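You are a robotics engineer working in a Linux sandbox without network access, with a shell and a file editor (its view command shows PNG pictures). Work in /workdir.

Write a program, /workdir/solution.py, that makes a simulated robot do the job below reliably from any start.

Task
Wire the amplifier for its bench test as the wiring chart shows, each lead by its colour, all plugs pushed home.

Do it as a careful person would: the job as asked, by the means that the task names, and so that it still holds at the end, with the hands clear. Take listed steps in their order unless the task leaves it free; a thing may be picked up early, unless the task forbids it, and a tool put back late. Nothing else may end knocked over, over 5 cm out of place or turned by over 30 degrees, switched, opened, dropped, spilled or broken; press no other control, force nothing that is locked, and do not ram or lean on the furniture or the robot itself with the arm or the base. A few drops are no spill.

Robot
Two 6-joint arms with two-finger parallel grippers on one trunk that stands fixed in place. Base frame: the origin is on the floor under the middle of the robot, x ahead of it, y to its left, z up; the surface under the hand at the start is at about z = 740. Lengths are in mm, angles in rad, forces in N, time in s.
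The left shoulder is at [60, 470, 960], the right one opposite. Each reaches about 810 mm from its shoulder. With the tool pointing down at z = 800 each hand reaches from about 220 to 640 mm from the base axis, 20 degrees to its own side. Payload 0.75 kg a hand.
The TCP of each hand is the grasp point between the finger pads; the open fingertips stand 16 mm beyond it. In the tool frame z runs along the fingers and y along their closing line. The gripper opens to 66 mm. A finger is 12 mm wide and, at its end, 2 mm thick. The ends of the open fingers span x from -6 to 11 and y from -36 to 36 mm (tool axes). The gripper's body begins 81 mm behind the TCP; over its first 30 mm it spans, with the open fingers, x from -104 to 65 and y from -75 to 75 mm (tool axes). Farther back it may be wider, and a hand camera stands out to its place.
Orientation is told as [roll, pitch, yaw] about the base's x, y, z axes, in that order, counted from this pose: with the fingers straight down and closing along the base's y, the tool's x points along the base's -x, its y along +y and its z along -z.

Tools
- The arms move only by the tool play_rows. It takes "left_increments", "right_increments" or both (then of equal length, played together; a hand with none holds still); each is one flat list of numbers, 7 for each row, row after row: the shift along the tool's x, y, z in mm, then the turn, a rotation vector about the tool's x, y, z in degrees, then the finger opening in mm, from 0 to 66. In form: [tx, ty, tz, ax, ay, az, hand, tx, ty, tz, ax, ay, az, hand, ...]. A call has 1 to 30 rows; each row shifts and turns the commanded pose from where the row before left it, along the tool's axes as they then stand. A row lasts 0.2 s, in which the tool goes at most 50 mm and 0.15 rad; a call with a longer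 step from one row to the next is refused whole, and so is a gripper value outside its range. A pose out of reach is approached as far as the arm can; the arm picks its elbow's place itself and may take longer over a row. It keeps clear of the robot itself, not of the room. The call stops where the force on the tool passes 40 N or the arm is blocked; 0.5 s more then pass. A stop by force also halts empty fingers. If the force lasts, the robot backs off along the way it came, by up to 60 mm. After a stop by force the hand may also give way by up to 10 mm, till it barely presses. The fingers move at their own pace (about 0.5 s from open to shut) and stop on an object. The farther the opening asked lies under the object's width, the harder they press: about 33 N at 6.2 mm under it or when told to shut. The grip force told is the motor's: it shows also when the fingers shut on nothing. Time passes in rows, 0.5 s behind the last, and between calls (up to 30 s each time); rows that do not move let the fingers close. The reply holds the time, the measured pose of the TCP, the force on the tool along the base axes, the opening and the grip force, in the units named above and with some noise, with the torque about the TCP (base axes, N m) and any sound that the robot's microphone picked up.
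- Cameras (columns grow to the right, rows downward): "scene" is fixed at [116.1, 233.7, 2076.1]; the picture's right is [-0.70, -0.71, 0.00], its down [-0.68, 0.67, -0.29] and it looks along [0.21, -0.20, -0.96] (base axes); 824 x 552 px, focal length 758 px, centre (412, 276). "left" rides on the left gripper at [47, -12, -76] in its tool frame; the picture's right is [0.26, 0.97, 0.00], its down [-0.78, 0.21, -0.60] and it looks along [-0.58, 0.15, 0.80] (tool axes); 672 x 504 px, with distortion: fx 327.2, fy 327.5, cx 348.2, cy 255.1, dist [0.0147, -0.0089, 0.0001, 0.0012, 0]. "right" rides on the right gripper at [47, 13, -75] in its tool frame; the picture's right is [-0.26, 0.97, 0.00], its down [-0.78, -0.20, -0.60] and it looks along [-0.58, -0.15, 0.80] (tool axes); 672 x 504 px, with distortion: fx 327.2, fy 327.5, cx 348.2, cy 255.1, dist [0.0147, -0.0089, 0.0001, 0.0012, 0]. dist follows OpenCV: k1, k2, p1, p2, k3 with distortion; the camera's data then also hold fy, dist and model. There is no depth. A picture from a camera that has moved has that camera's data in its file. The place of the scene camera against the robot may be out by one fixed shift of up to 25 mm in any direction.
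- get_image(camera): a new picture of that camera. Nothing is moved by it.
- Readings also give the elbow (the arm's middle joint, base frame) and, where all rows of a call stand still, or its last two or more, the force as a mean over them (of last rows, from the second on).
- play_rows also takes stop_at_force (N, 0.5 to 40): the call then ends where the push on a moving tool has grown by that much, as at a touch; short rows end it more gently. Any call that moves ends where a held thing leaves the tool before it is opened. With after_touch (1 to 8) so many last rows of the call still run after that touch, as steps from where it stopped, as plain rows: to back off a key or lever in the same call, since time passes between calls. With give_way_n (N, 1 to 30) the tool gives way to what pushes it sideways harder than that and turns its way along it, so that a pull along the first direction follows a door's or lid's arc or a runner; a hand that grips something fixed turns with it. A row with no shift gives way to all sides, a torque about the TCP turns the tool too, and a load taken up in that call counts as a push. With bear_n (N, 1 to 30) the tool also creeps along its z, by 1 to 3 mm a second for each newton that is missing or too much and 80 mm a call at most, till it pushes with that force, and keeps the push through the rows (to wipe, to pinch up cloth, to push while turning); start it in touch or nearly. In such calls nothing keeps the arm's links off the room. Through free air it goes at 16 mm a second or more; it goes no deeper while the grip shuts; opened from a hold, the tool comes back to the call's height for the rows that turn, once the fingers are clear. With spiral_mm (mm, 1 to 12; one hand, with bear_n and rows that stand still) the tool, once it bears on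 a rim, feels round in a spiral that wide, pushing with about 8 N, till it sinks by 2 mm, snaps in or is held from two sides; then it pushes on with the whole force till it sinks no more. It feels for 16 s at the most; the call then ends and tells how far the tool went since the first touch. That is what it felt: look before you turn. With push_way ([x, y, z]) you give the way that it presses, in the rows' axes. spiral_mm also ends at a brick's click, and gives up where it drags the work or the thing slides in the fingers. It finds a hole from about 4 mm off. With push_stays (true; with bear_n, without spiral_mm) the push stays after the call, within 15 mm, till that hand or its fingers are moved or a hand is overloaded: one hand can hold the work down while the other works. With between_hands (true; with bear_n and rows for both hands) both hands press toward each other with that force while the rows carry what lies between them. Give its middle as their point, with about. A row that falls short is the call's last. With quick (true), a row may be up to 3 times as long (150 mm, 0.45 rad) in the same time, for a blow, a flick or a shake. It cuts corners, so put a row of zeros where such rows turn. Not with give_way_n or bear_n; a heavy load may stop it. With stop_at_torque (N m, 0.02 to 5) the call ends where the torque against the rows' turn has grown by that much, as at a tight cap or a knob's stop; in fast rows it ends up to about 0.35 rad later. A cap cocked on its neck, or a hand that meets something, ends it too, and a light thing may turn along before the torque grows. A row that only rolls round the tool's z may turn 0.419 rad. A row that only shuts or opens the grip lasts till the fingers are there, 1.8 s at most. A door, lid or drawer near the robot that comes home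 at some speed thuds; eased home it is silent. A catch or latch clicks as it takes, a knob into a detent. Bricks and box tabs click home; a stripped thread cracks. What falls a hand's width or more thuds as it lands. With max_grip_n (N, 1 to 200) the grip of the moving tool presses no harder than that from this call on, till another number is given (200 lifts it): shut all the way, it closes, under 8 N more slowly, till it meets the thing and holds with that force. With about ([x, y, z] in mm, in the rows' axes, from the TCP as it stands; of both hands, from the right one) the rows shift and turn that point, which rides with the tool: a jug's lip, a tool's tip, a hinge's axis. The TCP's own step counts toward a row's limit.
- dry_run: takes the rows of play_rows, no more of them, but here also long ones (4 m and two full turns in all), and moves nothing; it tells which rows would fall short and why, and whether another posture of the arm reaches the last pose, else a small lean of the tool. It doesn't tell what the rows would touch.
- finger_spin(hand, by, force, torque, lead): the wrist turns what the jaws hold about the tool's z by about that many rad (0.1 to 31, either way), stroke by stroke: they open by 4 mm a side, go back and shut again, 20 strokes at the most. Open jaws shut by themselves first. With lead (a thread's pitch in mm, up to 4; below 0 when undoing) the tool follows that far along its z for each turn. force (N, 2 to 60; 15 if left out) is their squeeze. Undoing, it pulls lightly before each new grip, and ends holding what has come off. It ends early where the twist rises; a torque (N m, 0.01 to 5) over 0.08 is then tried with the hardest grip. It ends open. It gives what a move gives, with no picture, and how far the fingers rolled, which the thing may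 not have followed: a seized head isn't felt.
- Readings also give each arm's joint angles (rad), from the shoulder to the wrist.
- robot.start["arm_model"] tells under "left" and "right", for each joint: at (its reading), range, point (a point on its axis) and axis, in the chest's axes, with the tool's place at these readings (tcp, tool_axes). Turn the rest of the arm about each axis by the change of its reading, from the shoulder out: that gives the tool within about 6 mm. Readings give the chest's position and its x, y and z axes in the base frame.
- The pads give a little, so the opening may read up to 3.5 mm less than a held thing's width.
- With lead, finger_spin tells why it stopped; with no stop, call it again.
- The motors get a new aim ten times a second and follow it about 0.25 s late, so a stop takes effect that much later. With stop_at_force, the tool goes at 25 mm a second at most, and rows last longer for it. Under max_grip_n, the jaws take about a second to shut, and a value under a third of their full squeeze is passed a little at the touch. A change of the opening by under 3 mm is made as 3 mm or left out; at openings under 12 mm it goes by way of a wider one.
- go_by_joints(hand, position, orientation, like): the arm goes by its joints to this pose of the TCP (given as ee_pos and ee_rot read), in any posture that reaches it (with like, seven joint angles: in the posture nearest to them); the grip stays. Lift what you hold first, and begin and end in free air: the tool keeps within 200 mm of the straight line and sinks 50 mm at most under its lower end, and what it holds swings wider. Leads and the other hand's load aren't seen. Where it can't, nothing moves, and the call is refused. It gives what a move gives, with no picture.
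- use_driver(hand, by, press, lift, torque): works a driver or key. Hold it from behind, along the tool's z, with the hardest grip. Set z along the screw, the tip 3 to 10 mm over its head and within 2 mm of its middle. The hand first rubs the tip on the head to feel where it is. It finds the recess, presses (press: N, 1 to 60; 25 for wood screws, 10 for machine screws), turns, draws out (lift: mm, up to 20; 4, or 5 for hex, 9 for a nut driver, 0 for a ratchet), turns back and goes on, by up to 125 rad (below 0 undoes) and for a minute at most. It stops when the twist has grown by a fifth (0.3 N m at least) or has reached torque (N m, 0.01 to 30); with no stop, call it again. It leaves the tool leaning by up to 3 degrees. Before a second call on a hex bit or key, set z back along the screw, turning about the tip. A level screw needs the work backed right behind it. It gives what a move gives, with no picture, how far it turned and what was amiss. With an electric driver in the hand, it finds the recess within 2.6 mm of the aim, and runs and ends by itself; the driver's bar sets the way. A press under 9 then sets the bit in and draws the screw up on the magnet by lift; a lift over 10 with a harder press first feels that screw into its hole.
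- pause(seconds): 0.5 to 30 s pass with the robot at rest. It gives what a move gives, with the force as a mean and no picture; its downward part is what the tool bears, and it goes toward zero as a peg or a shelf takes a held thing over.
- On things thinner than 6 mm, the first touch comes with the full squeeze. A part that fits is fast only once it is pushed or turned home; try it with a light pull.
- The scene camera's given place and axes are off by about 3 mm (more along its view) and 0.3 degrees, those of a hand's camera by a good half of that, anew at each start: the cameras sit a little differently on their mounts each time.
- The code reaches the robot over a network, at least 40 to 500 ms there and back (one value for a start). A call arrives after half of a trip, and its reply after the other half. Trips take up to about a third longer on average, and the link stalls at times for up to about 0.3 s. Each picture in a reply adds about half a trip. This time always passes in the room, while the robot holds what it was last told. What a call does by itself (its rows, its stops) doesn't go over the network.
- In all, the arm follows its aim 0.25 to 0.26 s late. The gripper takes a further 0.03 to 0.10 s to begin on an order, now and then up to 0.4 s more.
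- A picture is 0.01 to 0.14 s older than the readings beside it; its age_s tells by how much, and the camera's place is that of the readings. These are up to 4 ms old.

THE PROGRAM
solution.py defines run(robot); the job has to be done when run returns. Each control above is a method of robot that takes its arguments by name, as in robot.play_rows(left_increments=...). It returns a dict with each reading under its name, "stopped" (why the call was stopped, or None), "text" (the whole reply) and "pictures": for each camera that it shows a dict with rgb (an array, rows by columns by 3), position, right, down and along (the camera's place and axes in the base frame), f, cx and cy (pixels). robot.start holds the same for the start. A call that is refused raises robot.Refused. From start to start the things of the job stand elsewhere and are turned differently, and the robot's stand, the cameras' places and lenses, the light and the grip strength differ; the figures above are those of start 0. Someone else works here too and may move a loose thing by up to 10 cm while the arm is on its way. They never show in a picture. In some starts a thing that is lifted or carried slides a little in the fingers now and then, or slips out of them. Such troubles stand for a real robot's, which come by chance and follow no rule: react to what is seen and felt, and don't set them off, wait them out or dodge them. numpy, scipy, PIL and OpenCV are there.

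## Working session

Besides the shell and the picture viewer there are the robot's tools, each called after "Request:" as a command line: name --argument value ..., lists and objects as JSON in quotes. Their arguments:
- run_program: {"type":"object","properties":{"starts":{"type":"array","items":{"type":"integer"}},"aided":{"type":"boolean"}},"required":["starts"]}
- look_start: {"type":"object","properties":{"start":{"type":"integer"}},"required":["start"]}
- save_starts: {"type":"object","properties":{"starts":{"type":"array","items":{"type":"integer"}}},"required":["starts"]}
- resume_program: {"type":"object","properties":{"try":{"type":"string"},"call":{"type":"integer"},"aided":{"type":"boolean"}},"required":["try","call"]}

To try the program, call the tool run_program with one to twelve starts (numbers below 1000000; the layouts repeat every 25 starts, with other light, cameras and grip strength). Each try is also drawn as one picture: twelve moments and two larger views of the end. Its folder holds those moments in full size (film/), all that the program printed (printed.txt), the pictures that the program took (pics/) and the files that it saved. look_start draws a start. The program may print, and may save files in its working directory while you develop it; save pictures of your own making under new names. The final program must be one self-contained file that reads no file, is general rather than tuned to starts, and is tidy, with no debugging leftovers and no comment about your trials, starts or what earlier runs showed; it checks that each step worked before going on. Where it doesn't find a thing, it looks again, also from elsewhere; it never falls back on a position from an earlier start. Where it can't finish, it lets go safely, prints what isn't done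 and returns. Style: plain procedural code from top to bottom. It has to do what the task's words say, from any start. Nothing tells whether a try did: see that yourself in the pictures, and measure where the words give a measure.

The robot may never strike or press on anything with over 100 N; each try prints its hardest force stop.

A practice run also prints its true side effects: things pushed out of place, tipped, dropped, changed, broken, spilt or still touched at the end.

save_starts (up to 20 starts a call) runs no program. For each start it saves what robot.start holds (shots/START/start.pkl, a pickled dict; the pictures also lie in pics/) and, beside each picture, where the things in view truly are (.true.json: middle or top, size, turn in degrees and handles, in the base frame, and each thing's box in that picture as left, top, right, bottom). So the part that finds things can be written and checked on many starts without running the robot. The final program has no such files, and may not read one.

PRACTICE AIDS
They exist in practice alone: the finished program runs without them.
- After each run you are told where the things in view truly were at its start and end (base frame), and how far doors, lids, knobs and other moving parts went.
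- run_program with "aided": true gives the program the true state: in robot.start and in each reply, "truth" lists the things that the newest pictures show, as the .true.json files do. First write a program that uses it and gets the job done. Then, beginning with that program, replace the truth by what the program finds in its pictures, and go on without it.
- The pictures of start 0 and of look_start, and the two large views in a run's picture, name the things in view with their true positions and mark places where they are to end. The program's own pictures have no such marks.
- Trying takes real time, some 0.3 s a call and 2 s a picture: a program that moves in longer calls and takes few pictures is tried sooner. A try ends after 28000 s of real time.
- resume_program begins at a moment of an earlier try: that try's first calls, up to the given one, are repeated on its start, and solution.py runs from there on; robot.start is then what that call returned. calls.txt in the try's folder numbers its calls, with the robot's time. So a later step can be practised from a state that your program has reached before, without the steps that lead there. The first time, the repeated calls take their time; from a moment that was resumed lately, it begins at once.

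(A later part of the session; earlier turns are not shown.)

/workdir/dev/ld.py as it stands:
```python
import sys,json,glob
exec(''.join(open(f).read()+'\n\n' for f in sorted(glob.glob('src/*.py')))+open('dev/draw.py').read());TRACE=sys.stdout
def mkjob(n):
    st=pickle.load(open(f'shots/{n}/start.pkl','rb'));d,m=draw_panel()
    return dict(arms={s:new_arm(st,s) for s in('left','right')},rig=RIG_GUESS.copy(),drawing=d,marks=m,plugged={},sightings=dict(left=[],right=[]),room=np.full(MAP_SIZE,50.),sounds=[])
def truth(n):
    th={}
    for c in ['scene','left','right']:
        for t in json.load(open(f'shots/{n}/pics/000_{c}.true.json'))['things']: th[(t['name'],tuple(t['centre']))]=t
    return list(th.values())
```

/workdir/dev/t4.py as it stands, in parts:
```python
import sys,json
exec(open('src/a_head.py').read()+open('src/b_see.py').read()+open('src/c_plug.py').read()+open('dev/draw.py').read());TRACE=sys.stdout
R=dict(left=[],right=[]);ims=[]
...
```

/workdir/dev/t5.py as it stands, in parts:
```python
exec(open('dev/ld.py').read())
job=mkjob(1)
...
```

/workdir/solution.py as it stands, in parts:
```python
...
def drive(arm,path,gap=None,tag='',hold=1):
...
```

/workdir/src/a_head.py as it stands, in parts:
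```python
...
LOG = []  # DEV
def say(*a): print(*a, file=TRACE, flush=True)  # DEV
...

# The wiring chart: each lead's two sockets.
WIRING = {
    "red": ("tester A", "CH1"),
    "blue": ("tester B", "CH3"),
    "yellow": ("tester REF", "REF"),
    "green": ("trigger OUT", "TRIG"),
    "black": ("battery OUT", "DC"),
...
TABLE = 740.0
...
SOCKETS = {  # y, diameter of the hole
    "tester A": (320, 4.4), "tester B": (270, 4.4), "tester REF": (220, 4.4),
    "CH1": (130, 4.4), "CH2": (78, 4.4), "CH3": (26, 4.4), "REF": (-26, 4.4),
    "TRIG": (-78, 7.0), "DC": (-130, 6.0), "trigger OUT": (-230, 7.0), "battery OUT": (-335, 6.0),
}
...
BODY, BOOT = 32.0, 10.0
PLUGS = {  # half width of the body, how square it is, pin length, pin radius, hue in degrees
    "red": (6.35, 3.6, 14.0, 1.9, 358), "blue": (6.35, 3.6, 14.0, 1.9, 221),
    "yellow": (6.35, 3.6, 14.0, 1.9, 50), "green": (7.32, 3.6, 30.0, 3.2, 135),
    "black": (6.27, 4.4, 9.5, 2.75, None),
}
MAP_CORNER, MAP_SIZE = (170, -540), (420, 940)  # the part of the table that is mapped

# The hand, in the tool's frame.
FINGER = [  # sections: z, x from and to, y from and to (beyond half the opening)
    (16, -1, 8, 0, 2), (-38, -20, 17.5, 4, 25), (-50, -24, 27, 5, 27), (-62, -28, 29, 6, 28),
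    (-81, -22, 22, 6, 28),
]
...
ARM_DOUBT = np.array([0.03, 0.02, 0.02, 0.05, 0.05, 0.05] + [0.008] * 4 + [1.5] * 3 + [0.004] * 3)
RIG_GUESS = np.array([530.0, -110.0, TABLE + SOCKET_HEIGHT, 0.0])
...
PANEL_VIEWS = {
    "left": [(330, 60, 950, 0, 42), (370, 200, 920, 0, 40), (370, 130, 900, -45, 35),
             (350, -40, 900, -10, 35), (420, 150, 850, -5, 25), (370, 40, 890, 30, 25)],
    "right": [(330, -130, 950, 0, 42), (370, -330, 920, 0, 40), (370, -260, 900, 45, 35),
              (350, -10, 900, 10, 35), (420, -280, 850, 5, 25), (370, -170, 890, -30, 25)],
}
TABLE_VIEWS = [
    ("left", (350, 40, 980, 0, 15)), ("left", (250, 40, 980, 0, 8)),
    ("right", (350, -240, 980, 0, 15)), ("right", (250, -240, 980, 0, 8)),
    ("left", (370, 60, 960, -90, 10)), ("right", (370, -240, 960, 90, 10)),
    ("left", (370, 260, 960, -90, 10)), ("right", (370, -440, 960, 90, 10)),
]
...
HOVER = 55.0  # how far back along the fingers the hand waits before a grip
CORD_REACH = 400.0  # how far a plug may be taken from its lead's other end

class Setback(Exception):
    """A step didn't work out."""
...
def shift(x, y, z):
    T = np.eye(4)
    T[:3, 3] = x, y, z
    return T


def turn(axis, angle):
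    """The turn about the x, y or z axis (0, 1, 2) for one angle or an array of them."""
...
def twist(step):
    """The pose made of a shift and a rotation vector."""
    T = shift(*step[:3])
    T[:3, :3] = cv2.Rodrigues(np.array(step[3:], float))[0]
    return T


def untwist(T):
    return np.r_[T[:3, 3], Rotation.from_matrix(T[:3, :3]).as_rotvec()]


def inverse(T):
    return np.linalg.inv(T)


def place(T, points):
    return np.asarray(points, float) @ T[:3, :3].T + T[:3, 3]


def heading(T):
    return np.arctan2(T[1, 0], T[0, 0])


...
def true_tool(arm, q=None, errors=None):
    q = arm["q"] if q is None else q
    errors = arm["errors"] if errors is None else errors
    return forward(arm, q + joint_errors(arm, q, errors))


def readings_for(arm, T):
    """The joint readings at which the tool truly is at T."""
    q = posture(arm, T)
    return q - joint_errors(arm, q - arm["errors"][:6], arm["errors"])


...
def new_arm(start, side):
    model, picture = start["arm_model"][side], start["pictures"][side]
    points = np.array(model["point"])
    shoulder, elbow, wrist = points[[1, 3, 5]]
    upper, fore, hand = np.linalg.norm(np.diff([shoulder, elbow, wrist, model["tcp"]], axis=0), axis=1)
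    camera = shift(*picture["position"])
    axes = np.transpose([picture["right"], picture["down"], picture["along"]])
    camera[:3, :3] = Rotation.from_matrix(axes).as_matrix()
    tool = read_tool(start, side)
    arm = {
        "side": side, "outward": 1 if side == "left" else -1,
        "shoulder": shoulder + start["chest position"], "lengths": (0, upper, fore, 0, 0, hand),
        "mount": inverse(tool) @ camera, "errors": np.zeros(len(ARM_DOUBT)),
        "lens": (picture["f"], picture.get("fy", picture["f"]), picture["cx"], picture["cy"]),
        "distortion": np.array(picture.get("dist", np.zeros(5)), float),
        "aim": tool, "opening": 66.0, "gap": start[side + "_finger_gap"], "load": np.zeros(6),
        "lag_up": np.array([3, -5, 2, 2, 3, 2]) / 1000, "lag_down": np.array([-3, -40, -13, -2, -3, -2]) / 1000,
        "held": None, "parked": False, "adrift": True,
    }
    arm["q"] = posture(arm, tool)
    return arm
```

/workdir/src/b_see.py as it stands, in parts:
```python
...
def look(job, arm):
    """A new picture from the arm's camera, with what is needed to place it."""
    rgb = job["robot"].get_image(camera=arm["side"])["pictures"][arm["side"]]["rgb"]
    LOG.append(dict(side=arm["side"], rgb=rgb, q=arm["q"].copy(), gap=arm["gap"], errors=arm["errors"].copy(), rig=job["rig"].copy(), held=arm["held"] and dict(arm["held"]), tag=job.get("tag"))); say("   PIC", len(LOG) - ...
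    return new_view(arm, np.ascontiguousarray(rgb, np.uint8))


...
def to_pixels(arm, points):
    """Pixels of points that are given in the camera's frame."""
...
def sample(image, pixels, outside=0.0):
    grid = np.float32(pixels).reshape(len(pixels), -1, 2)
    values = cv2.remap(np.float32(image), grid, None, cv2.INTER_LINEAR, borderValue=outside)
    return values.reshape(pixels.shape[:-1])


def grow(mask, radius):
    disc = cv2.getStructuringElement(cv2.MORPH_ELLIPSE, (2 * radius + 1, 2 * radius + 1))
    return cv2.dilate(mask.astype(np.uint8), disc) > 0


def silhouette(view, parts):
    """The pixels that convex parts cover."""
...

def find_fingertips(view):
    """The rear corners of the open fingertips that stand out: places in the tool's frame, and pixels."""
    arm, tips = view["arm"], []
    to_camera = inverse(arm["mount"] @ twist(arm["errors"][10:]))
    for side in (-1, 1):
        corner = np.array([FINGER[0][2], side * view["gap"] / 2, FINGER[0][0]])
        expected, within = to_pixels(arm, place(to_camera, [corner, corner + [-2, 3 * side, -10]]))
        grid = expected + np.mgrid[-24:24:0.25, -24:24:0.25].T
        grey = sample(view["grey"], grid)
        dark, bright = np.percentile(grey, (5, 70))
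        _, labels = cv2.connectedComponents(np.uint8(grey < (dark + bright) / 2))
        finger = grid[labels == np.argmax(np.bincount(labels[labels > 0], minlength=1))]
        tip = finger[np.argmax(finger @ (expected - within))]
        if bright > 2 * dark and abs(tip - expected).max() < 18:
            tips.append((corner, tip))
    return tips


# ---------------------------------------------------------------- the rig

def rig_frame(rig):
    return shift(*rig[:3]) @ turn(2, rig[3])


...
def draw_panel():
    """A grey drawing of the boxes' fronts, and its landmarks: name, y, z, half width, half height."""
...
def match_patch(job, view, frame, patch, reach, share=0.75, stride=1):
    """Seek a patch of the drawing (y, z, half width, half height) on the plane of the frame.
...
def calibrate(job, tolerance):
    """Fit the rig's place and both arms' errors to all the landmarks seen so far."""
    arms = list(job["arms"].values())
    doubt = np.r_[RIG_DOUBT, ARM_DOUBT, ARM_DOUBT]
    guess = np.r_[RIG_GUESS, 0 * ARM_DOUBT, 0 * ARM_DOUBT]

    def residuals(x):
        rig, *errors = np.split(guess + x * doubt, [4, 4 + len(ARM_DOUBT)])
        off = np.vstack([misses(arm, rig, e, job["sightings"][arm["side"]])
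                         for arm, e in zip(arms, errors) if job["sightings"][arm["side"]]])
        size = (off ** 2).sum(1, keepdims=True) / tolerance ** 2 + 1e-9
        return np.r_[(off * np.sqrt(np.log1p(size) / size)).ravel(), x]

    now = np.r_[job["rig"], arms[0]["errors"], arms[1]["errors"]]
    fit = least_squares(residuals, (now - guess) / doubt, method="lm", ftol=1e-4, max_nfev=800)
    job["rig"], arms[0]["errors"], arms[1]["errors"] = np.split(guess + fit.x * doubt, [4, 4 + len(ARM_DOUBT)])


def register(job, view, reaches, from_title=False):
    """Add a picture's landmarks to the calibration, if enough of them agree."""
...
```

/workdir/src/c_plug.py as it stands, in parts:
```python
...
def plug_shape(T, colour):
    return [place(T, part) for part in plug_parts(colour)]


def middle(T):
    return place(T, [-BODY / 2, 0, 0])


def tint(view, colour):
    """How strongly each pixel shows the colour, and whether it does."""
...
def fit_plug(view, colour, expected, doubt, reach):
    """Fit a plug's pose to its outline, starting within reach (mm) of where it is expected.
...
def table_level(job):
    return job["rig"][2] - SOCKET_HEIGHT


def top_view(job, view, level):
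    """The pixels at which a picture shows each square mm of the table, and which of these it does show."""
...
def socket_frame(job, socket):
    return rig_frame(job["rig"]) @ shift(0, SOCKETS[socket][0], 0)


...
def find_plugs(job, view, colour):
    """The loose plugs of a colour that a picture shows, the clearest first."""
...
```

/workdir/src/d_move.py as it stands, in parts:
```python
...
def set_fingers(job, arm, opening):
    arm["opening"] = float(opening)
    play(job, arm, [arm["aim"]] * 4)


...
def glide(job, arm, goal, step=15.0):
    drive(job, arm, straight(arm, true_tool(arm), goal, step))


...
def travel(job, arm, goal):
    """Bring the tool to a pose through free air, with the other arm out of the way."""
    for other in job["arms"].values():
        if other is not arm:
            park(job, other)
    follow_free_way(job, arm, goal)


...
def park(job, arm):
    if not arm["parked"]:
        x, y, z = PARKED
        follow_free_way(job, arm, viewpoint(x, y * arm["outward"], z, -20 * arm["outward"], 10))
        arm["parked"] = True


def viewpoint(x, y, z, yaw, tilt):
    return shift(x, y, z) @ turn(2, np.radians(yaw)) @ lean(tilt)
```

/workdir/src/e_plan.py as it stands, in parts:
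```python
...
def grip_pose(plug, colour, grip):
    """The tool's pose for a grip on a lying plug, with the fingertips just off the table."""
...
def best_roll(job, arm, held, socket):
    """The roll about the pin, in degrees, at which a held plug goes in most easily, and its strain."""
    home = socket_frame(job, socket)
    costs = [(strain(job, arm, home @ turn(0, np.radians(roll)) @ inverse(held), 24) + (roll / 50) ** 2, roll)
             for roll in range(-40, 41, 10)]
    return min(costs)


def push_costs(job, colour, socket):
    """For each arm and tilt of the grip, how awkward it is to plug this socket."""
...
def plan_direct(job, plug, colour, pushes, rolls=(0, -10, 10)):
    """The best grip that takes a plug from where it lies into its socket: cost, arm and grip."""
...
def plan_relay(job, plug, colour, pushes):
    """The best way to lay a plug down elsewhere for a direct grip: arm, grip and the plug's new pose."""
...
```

```bash
cd /workdir && python3 - <<'EOF'
p='src/a_head.py';s=open(p).read()
s=s.replace('(370, 130, 900, -45, 35)','(370, 90, 900, -45, 28)').replace('(370, -260, 900, 45, 35)','(370, -210, 900, 45, 25)')
s=s.replace('''"held": None, "parked": False, "adrift": True,''','''"held": None, "parked": False, "adrift": True, "fingertips": {-1: [], 1: []},''')
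open(p,'w').write(s)
p='src/b_see.py';s=open(p).read()
a=s.index('def find_fingertips');b=s.index('# ---------------------------------------------------------------- the rig')
s=s[:a]+'''def fingertip_pixels(arm, errors, side, inward=0.0):
    """Where the rear corner of a wide open fingertip shows, or a point of the finger that far within."""
    corner = np.array([FINGER[0][2], side * OPEN / 2, FINGER[0][0]]) + inward * np.array([-0.2, 0.3 * side, -1])
    return to_pixels(arm, place(inverse(arm["mount"] @ twist(errors[10:])), corner))


def note_fingertips(view):
    """Keep the pixels of the open fingertips that stand out in a picture: they tell how the camera sits."""
    arm = view["arm"]
    for side, tips in arm["fingertips"].items():
        expected, within = (fingertip_pixels(arm, arm["errors"], side, inward) for inward in (0, 10))
        grid = expected + np.mgrid[-24:24:0.25, -24:24:0.25].T
        grey = sample(view["grey"], grid)
        dark, bright = np.percentile(grey, (5, 70))
        _, labels = cv2.connectedComponents(np.uint8(grey < (dark + bright) / 2))
        finger = grid[labels == np.argmax(np.bincount(labels[labels > 0], minlength=1))]
        tip = finger[np.argmax(finger @ (expected - within))]
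        if bright > 2 * dark and abs(tip - expected).max() < 18:
            tips.append(tip)
    say("   tips", [np.array(t[-1]) for t in arm["fingertips"].values() if t], [fingertip_pixels(arm, arm["errors"], side) for side in (-1, 1)])  # DEV


'''+s[b:]
s=s.replace('''    guess = np.r_[RIG_GUESS, 0 * ARM_DOUBT, 0 * ARM_DOUBT]
''','''    guess = np.r_[RIG_GUESS, 0 * ARM_DOUBT, 0 * ARM_DOUBT]
    tips = [(k, side, np.median(seen, 0)) for k, arm in enumerate(arms)
            for side, seen in arm["fingertips"].items() if len(seen) >= 3]
''')
s=s.replace('''                         for arm, e in zip(arms, errors) if job["sightings"][arm["side"]]])
''','''                         for arm, e in zip(arms, errors) if job["sightings"][arm["side"]]]
                        + [2 * (fingertip_pixels(arms[k], errors[k], side) - tip) for k, side, tip in tips])
''')
open(p,'w').write(s)
p='src/a_head.py';s=open(p).read()
s=s.replace('''# The hand, in the tool's frame.
''','''# The hand, in the tool's frame.
OPEN = 66.0
''').replace('"opening": 66.0','"opening": OPEN')
open(p,'w').write(s)
EOF
cat > src/f_steps.py <<'EOF'
# ---------------------------------------------------------------- looking round

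def survey(job):
    """Find the rig, and calibrate both arms on its lettering."""
    for side, spots in PANEL_VIEWS.items():
        arm = job["arms"][side]
        arm["opening"] = OPEN
        for spot in spots:
            job["tag"] = "survey"  # DEV
            travel(job, arm, viewpoint(*spot))
            view, count = look(job, arm), len(job["sightings"][side])
            note_fingertips(view)
            if not (count and register(job, view, (12, 8, 4) if count < 3 else (6, 4))):
                register(job, view, (12, 8, 4), from_title=True)
    if min(len(seen) for seen in job["sightings"].values()) < 3:
        raise Setback("the boxes weren't found")


def scan(job, side, spot, colours):
    """Look at a part of the table: note what is clear, and give the loose plugs of these colours."""
    arm = job["arms"][side]
    arm["opening"] = OPEN
    job["tag"] = "scan"  # DEV
    travel(job, arm, viewpoint(*spot))
    view = look(job, arm)
    note_fingertips(view)
    register(job, view, (4,))
    pixels, seen = top_view(job, view, table_level(job) + 3)
    things = np.any([tint(view, colour)[1] for colour in WIRING], 0)
    job["clear"][seen] = sample(things, pixels)[seen] < 0.5
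    job["room"] = cv2.distanceTransform(job["clear"].astype(np.uint8), cv2.DIST_L2, 5)
    found = {colour: find_plugs(job, view, colour) for colour in colours}
    for colour, plugs in found.items():
        if plugs:
            job["last seen"][colour] = [middle(T) for T in plugs]
        say("   found", colour, [np.r_[middle(T), np.degrees(heading(T))] for T in plugs])  # DEV
    return found


def locate(job, colour):
    """The loose plugs of a colour, sought first where they were last seen."""
    def distance(view):
        centre = place(viewpoint(*view[1]), [-40, 0, 240])
        return min((np.linalg.norm(centre - spot) for spot in job["last seen"].get(colour, [])), default=0)

    for side, spot in sorted(TABLE_VIEWS[:4], key=distance) + sorted(TABLE_VIEWS[4:], key=distance):
        plugs = scan(job, side, spot, [colour])[colour]
        if plugs:
            return plugs
    raise Setback(f"no loose {colour} plug is in sight")


# ---------------------------------------------------------------- taking and laying down

def seat(held):
    """A plug's pose in the tool's frame once the pads have centred and straightened it."""
    x, _, z = middle(held)
    return shift(x, 0, z) @ turn(1, np.arctan2(-held[2, 0], held[0, 0])) @ shift(BODY / 2, 0, 0)


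def come_down(job, arm, goal, distances):
    for distance in distances:
        glide(job, arm, goal @ shift(0, 0, -distance))
    say("   off", untwist(inverse(goal @ shift(0, 0, -distance)) @ true_tool(arm)) * [1, 1, 1, 57, 57, 57])  # DEV


def close_on(job, arm, plug, colour):
    set_fingers(job, arm, 0)
    if abs(arm["gap"] - (2 * PLUGS[colour][0] - 0.9)) > 2.2:
        raise Setback(f"the fingers didn't close on the {colour} plug alone")
    pose = seat(inverse(true_tool(arm)) @ plug)
    arm["held"] = {"colour": colour, "pose": pose, "seated": pose, "taken at": true_tool(arm)}


def pick(job, arm, plug, colour, grip):
    """Come down on a plug, looking twice on the way, grip it and lift it."""
    job["tag"] = "hover " + colour  # DEV
    arm["opening"] = grip["opening"]
    travel(job, arm, grip_pose(plug, colour, grip) @ shift(0, 0, -HOVER))
    there = [T for T in find_plugs(job, look(job, arm), colour)
             if np.linalg.norm(middle(T) - middle(plug)) < 18 and T[:3, 0] @ plug[:3, 0] > 0.93]
    if not there:
        raise Setback(f"the {colour} plug isn't where it was")
    LOG[-1]["fit"] = (colour, there[0]); say("   hover", untwist(inverse(plug) @ there[0]) * [1, 1, 1, 57, 57, 57])  # DEV
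    come_down(job, arm, grip_pose(there[0], colour, grip), (35, 24, 18))
    job["tag"] = "near " + colour  # DEV
    plug, agreement = fit_plug(look(job, arm), colour, there[0], (3, 3, 1.5, 3, 1.5, 5), 3.0)
    LOG[-1]["fit"] = (colour, plug); say("   near", untwist(inverse(there[0]) @ plug) * [1, 1, 1, 57, 57, 57], "agree %.2f" % agreement, middle(plug), np.degrees(plug[2, :2]))  # DEV
    if agreement < 0.45:
        raise Setback(f"the {colour} plug isn't where it was")
    goal = grip_pose(plug, colour, grip)
    come_down(job, arm, goal, (11, 6, 3, 1, 0))
    close_on(job, arm, plug, colour)
    glide(job, arm, goal @ shift(0, 0, -HOVER))


def let_go(job, arm):
    """Open the fingers a little and draw them back."""
    set_fingers(job, arm, min(max(arm["gap"] + 10, 22), OPEN))
    arm["held"] = None
    glide(job, arm, true_tool(arm) @ shift(0, 0, -HOVER))


def lay_down(job, arm, goal):
    travel(job, arm, goal @ shift(0, 0, -HOVER))
    come_down(job, arm, goal, (25, 12, 5, 1))
    let_go(job, arm)


# ---------------------------------------------------------------- plugging in

def measure_held(job, arm):
    """Measure the plug in the fingers; gives the picture, with that plug masked out."""
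    held, view = arm["held"], look(job, arm)
    colour, tool = held["colour"], true_tool(arm)
    pose, agreement = fit_plug(view, colour, tool @ held["seated"], (3, 0.7, 2, 4, 3, 1.5), 3.0)
    LOG[-1]["fit"] = (colour, pose); say("   held", untwist(inverse(tool @ held["seated"]) @ pose) * [1, 1, 1, 57, 57, 57], "agree %.2f" % agreement)  # DEV
    if agreement < 0.3:
        raise Setback(f"the {colour} plug isn't seen in the fingers")
    held["pose"] = inverse(tool) @ pose
    view["blind"] |= grow(silhouette(view, plug_shape(pose, colour)), 3)
    return view


def pin_offset(arm, target):
    """Where the tip of the held pin is in the socket's frame."""
    tip = [PLUGS[arm["held"]["colour"]][2], 0, 0]
    return place(inverse(target) @ true_tool(arm) @ arm["held"]["pose"], tip)


def pin_at(arm, target, depth):
    """The tool's pose with the pin's tip at that depth in the socket."""
    return target @ shift(depth - PLUGS[arm["held"]["colour"]][2], 0, 0) @ inverse(arm["held"]["pose"])


def step_in(job, arm, target, depth, force=None):
    """One small step along the socket's axis; errors of direction are taken out by halves."""
    pin = arm["held"]["pose"] @ shift(PLUGS[arm["held"]["colour"]][2], 0, 0)
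    askew = untwist(inverse(target) @ true_tool(arm) @ pin)[3:]
    q = readings_for(arm, target @ twist([depth, 0, 0, *askew / 2]) @ inverse(pin))
    if force and -2e-3 < q[1] - arm["q"][1] < 4e-4:
        q[1] = arm["q"][1] + 4e-4
    drive(job, arm, [q], None if force is None else force * target[:3, 0])
    say("        pin", pin_offset(arm, target), np.degrees(askew), force)  # DEV


def aim_at_socket(job, arm, socket, roll):
    """Bring the pin before its socket, and give the socket's frame as this hand sees it."""
    rolled = turn(0, np.radians(roll))
    job["tag"] = "far " + socket  # DEV
    travel(job, arm, pin_at(arm, socket_frame(job, socket) @ rolled, -45))
    register(job, measure_held(job, arm), (4,))
    for depth in (-32, -22, -17):
        step_in(job, arm, socket_frame(job, socket) @ rolled, depth)
    job["tag"] = "close " + socket  # DEV
    view = measure_held(job, arm)
    y = SOCKETS[socket][0]
    likeness, found = match_patch(job, view, rig_frame(job["rig"]), (y, 7, 16, 16), 5, share=0.35)
    say("   socket", likeness, found if found is None else found - [0, y, 7])  # DEV
    LOG[-1]["socket"] = socket, found  # DEV
    offset = found - [0, y, 7] if likeness > 0.6 else np.zeros(3)
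    return socket_frame(job, socket) @ shift(*offset) @ rolled


def push_home(job, arm, target):
    """Push ever harder till the plug snaps; gives whether it did."""
    force, heard = 0.0, len(job["sounds"])
    while force < 30 and "snap" not in job["sounds"][heard:]:
        depth = pin_offset(arm, target)[0]
        if depth < 3 and force > 11:
            break
        step_in(job, arm, target, depth + 1.2, force)
        if pin_offset(arm, target)[0] < depth + 0.6:
            force += 2.5
    for easing in (force / 2, 0.0):
        step_in(job, arm, target, pin_offset(arm, target)[0] + 0.3, easing)
    return job["sounds"][heard:][-1:] == ["snap"]


def plug_in(job, arm, socket):
    colour = arm["held"]["colour"]
    job["tag"] = "held " + colour  # DEV
    measure_held(job, arm)
    cost, roll = best_roll(job, arm, arm["held"]["pose"], socket)
    say("   roll", roll, cost)  # DEV
    if cost == np.inf:
        raise Setback(f"the {colour} plug lies badly in the fingers")
    for miss in ((0, 0), (0, 1.3), (0, -1.3), (1.3, 0), (-1.3, 0)):
        target = shift(0, *miss) @ aim_at_socket(job, arm, socket, roll)
        for depth in (-13, -10, -7.5, -5.5, -4, -3, -2):
            step_in(job, arm, target, depth)
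        if push_home(job, arm, target):
            job["plugged"][socket] = colour
            job["tag"] = "home " + socket; look(job, arm)  # DEV
            return let_go(job, arm)
        job["tag"] = "failed " + socket; look(job, arm)  # DEV
        glide(job, arm, pin_at(arm, target, -25), 4.0)
    raise Setback(f"the {colour} plug doesn't go into {socket}")


def wire(job, colour, socket):
    """Put a loose plug of this colour into the socket, or lay it where it can be taken for that."""
    to_rig = inverse(rig_frame(job["rig"]))
    plug = max(locate(job, colour), key=lambda T: place(to_rig, middle(T))[0])
    pushes = push_costs(job, colour, socket)
    cost, arm, grip = plan_direct(job, plug, colour, pushes)
    say("== direct", colour, socket, cost, arm and arm["side"], grip)  # DEV
    if cost > AWKWARD:
        relay_cost, relay_arm, relay_grip, spot = plan_relay(job, plug, colour, pushes)
        say("== relay", relay_cost, relay_arm and relay_arm["side"], relay_grip, spot is not None and np.r_[middle(spot), np.degrees(heading(spot))])  # DEV
        if relay_cost < cost + AWKWARD and relay_cost < np.inf:
            pick(job, relay_arm, plug, colour, relay_grip)
            lay_down(job, relay_arm, grip_pose(spot, colour, relay_grip))
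            job["last seen"][colour] = [middle(spot)]
            job["relaid"] = middle(spot)
            return
    if cost == np.inf:
        raise Setback(f"the {colour} plug can't be reached")
    pick(job, arm, plug, colour, grip)
    plug_in(job, arm, socket)


def recover(job):
    """After a setback: lay down what is held, and draw back an empty hand that is near something."""
    for arm in job["arms"].values():
        if arm["parked"]:
            continue
        try:
            if arm["held"] and arm["gap"] > 6:
                lay_down(job, arm, arm["held"]["taken at"])
            elif true_tool(arm)[2, 3] < TABLE + 70:
                let_go(job, arm)
        except Setback:
            pass
        arm["held"] = None


def run(robot):
    drawing, marks = draw_panel()
    job = {"robot": robot, "arms": {side: new_arm(robot.start, side) for side in ("left", "right")},
           "rig": RIG_GUESS.copy(), "drawing": drawing, "marks": marks, "sightings": {"left": [], "right": []},
           "plugged": {}, "last seen": {}, "clear": np.zeros(MAP_SIZE, bool), "sounds": []}
    try:  # DEV
        work(job)  # DEV
    finally:  # DEV
        pickle.dump(dict(log=[dict(e, rgb=None) for e in LOG], job={k: v for k, v in job.items() if k not in ("robot", "drawing", "reply", "dbg")}), open("log.pkl", "wb"))  # DEV
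def work(job):  # DEV
    survey(job)
    for side, spot in TABLE_VIEWS[3::-1]:
        scan(job, side, spot, WIRING)
    order = sorted(WIRING, key=lambda colour: -max([spot[0] for spot in job["last seen"].get(colour, [])], default=0))
    for colour in order:
        for socket in WIRING[colour]:
            for _ in range(4):
                if socket in job["plugged"]:
                    break
                try:
                    wire(job, colour, socket)
                except Setback as setback:
                    print(setback)
                    say("!! setback", setback)  # DEV
                    recover(job)
    for arm in job["arms"].values():
        park(job, arm)
    print("plugged", len(job["plugged"]), job["sounds"])
EOF
python3 - <<'EOF'
p='/workdir/src/a_head.py';s=open(p).read()
s=s.replace('''CORD_REACH =''','''AWKWARD = 3.0  # the cost of a grip above which the plug is better laid down elsewhere first
CORD_REACH =''')
open(p,'w').write(s)
EOF
cat > build.sh <<'EOF'
#!/bin/bash
# ./build.sh [final]
cd /workdir
python3 - "$1" <<'PY'
import sys,glob
s='\n\n'.join(open(f).read().rstrip('\n')+'\n' for f in sorted(glob.glob('src/*.py')))
if sys.argv[1]=='final': s=''.join(l for l in s.splitlines(True) if not l.rstrip().endswith('# DEV'))
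compile(s,'solution.py','exec');open('solution.py','w').write(s);print(s.count('\n'),'lines')
PY
EOF
chmod +x build.sh; ./build.sh
cat > dev/t6.py <<'EOF'
exec(open('dev/ld.py').read())
for n in (1,2,5,7,12,14,19,20,23):
    job=mkjob(n);T=truth(n);c=[t for t in T if t['name']=='wiring chart'][0]
    yaw=np.radians(c['yaw']+90);F=shift(*c['centre'])@turn(2,yaw);R1=np.array([555,-108.5])-[760,-176]
    p=place(F,[-205,67.5,0]);job['rig']=np.array([p[0],p[1],778,yaw*0]);print(n,job['rig'])
    for col in WIRING:
        P=sorted([t for t in T if t['name']==col+' plug'],key=lambda t:-t['centre'][0])
        for t,sock in zip(P,WIRING[col]):
            h=-np.pi/2 if col in('red','blue','yellow') else np.pi/2
            if len(P)==2:
                d=np.subtract(P[0]['centre'],P[1]['centre']);h+=np.arctan2(d[1],d[0])
            pl=shift(*t['centre'])@turn(2,h)@shift(BODY/2,0,0);t0=time.time()
            pu=push_costs(job,col,sock);cost,arm,g=plan_direct(job,pl,col,pu)
            s=f"  {col:6} {sock:11} {t['centre'][:2]} {np.degrees(h):.0f} push {[ (s,round(min([v for k,v in pu.items() if k[0]==s],default=99),1)) for s in ('left','right')]} direct {cost:.1f} {arm and arm['side']} {g and (g['tilt'],g['roll'])}"
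            if cost>AWKWARD:
                rc,ra,rg,sp=plan_relay(job,pl,col,pu);s+=f" RELAY {rc:.1f} {ra and ra['side']} {rg and (rg['tilt'],rg['roll'],rg['flip'])} {sp is not None and np.r_[middle(sp)[:2],np.degrees(heading(sp))].round()}"
            print(s.replace('np.float64',''),'%.1fs'%(time.time()-t0))
    if n==7:break
EOF
python3 dev/t6.py
```

```text
1204 lines
1 [ 551.7 -119.3  778.     0. ]
  red    tester A    [519.0, -109.0] -108 push [('left', (0.5)), ('right', 99)] direct inf None None RELAY 3.9 right (10, -22, 1) [ 360.    0. -108.] 1.8s
  red    CH1         [483.0, -97.0] -108 push [('left', (1.1)), ('right', (1.3))] direct inf None None RELAY 3.6 right (10, -12, 1) [ 360.  -30. -108.] 2.7s
  blue   tester B    [465.0, -5.0] -92 push [('left', (0.5)), ('right', 99)] direct 1.6 left (25, 10) 0.1s
  blue   CH3         [427.0, -4.0] -92 push [('left', 99), ('right', (0.7))] direct inf None None RELAY 2.7 right (-10, 0, 0) [ 360. -120.  -62.] 1.9s
  yellow tester REF  [333.0, -42.0] -62 push [('left', (0.6)), ('right', 99)] direct 1.1 left (20, 0) 0.1s
  yellow REF         [299.0, -60.0] -62 push [('left', 99), ('right', (0.5))] direct 1.0 right (20, 0) 0.1s
  green  trigger OUT [494.0, -216.0] 93 push [('left', 99), ('right', (0.5))] direct inf None None RELAY 2.5 right (-10, -22, 0) [ 420. -210.   93.] 0.5s
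  green  TRIG        [456.0, -218.0] 93 push [('left', 99), ('right', (0.5))] direct 0.7 right (20, 0) 0.1s
  black  battery OUT [342.0, -210.0] 72 push [('left', 99), ('right', (0.6))] direct 1.4 right (20, 10) 0.1s
  black  DC          [306.0, -198.0] 72 push [('left', 99), ('right', (0.5))] direct 1.4 right (20, 10) 0.1s
2 [496.9 -34.6 778.    0. ]
  red    tester A    [477.0, 37.0] -92 push [('left', (0.5)), ('right', 99)] direct inf None None RELAY 4.9 left (0, 32, 0) [360.  60. -92.] 0.9s
  red    CH1         [439.0, 38.0] -92 push [('left', (0.5)), ('right', (2.0))] direct inf None None RELAY 2.7 left (0, 22, 0) [360.  60. -92.] 0.8s
  blue   tester B    [408.0, -65.0] -110 push [('left', (0.4)), ('right', 99)] direct 2.0 left (20, 10) 0.1s
  blue   CH3         [372.0, -52.0] -110 push [('left', (0.9)), ('right', (0.8))] direct 1.6 left (30, 0) 0.1s
  yellow tester REF  [304.0, -74.0] -106 push [('left', (0.4)), ('right', 99)] direct 1.0 left (25, 0) 0.1s
  yellow REF         [268.0, -64.0] -106 push [('left', (1.4)), ('right', (0.6))] direct 1.8 left (30, 0) 0.1s
  green  trigger OUT [432.0, -153.0] 113 push [('left', 99), ('right', (0.5))] direct inf None None RELAY 1.9 right (-10, -12, 0) [ 360. -150.  113.] 0.5s
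  green  TRIG        [397.0, -168.0] 113 push [('left', 99), ('right', (0.5))] direct 1.3 right (20, -10) 0.1s
  black  battery OUT [292.0, -146.0] 99 push [('left', 99), ('right', (0.6))] direct 1.0 right (20, 0) 0.1s
  black  DC          [255.0, -152.0] 99 push [('left', 99), ('right', (0.4))] direct 1.1 right (20, 0) 0.1s
5 [553.8 -80.7 778.    0. ]
  red    tester A    [517.0, 38.0] -87 push [('left', (0.5)), ('right', 99)] direct inf None None RELAY 3.5 left (10, 22, 0) [420.  60. -87.] 1.1s
  red    CH1         [479.0, 36.0] -87 push [('left', (0.8)), ('right', (2.0))] direct 1.8 left (25, 10) 0.1s
  blue   tester B    [517.0, -49.0] -80 push [('left', (0.5)), ('right', 99)] direct inf None None RELAY 3.7 right (0, 22, 0) [420.   0. -50.] 1.9s
  blue   CH3         [479.0, -56.0] -80 push [('left', (2.2)), ('right', (0.8))] direct 3.7 left (30, 10) RELAY 3.0 right (0, 12, 0) [ 420. -120.  -50.] 1.8s
  yellow tester REF  [321.0, 53.0] -117 push [('left', (0.5)), ('right', 99)] direct 0.8 left (20, 0) 0.1s
  yellow REF         [287.0, 70.0] -117 push [('left', 99), ('right', (0.6))] direct inf None None RELAY 2.7 left (10, 0, 0) [270. -30. -57.] 2.3s
  green  trigger OUT [505.0, -181.0] 122 push [('left', 99), ('right', (0.5))] direct inf None None RELAY 2.3 right (-10, -12, 0) [ 420. -180.  122.] 0.5s
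  green  TRIG        [473.0, -201.0] 122 push [('left', 99), ('right', (0.5))] direct 3.4 right (15, -10) RELAY 1.6 right (-10, 0, 0) [ 420. -210.  122.] 0.4s
  black  battery OUT [406.0, -305.0] 93 push [('left', 99), ('right', (0.6))] direct 0.8 right (20, 0) 0.1s
  black  DC          [368.0, -307.0] 93 push [('left', 99), ('right', (0.5))] direct 0.8 right (20, 0) 0.1s
7 [ 553.8 -134.9  778.    -0. ]
  red    tester A    [483.0, -186.0] -123 push [('left', (0.5)), ('right', 99)] direct inf None None RELAY 3.2 right (10, -12, 1) [ 300.  -30. -123.] 2.0s
  red    CH1         [451.0, -165.0] -123 push [('left', (1.3)), ('right', (1.2))] direct 5.1 right (20, 0) RELAY 2.8 right (0, 0, 1) [ 420. -210.  -93.] 1.8s
  blue   tester B    [383.0, 20.0] -92 push [('left', (0.6)), ('right', 99)] direct 0.9 left (20, 0) 0.1s
  blue   CH3         [345.0, 21.0] -92 push [('left', 99), ('right', (0.6))] direct inf None None RELAY 2.4 left (10, 0, 0) [270. -30. -62.] 2.3s
  yellow tester REF  [335.0, -92.0] -76 push [('left', (0.7)), ('right', 99)] direct 1.3 left (25, 0) 0.1s
  yellow REF         [298.0, -101.0] -76 push [('left', 99), ('right', (0.5))] direct 0.9 right (20, 0) 0.1s
  green  trigger OUT [524.0, -313.0] 73 push [('left', 99), ('right', (0.5))] direct 2.5 right (20, -10) 0.1s
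  green  TRIG        [488.0, -302.0] 73 push [('left', 99), ('right', (0.5))] direct 1.6 right (25, -10) 0.1s
  black  battery OUT [346.0, -248.0] 81 push [('left', 99), ('right', (0.6))] direct 1.2 right (20, 0) 0.1s
  black  DC          [309.0, -242.0] 81 push [('left', 99), ('right', (0.5))] direct 1.2 right (20, 10) 0.1s
```

Request:
run_program --starts '[1]'

```text
start 1: the program ran to its end; ended at 999 s after 794 calls; force stops 1, the hardest at 40 N; side effects: none; picture: runs/012_start1/film.png
truly, at the start (base frame, mm): red lead middle [481.0, 22.0, 743.0]; red plug middle [519.0, -109.0, 746.0], turned -8.0 degrees; red plug middle [483.0, -97.0, 746.0], turned 153.0 degrees; blue lead middle [447.0, 132.0, 743.0]; blue plug middle [465.0, -5.0, 746.0], turned 82.0 degrees; blue plug middle [427.0, -4.0, 746.0], turned 9.0 degrees; yellow lead middle [253.0, 71.0, 742.0]; yellow plug middle [333.0, -42.0, 746.0], turned -161.0 degrees; yellow plug middle [299.0, -60.0, 746.0], turned -161.0 degrees; green lead middle [482.0, -362.0, 743.0]; green plug middle [494.0, -216.0, 747.0], turned 9.0 degrees; green plug middle [456.0, -218.0, 747.0], turned 176.0 degrees; black lead middle [281.0, -332.0, 743.0]; black plug middle [342.0, -210.0, 746.0], turned -9.0 degrees; black plug middle [306.0, -198.0, 746.0], turned 151.0 degrees; wiring chart middle [760.0, -176.0, 891.0], turned -87.0 degrees
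truly, at the end (base frame, mm): red lead middle [428.0, 82.0, 759.0]; red plug middle [541.0, 210.0, 778.0], turned -92.0 degrees; red plug middle [540.0, 20.0, 778.0], turned 91.0 degrees; blue lead middle [425.0, 53.0, 755.0]; blue plug middle [541.0, 160.0, 778.0], turned -90.0 degrees; blue plug middle [541.0, -84.0, 778.0], turned -93.0 degrees; yellow lead middle [421.0, -12.0, 759.0]; yellow plug middle [541.0, 110.0, 778.0], turned 91.0 degrees; yellow plug middle [541.0, -136.0, 778.0], turned 77.0 degrees; green lead middle [419.0, -267.0, 757.0]; green plug middle [548.0, -188.0, 778.0], turned 32.0 degrees; green plug middle [549.0, -340.0, 778.0], turned -89.0 degrees; black lead middle [415.0, -343.0, 757.0]; black plug middle [538.0, -445.0, 777.0], turned 83.0 degrees; black plug middle [538.0, -240.0, 777.0], turned -88.0 degrees; finger link middle [368.0, -685.0, 778.0], turned 90.0 degrees
stopped in row 1 (left hand): the force on the tool passed its limit at 40 N (the readings are from after the stop); the commanded pose is now the measured one
stopped in row 2 (left hand): the held thing left the tool; the commanded pose is now the measured one
plugged 10 ['snap', 'snap', 'snap', 'snap', 'snap', 'snap', 'snap', 'snap', 'snap', 'snap']
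```

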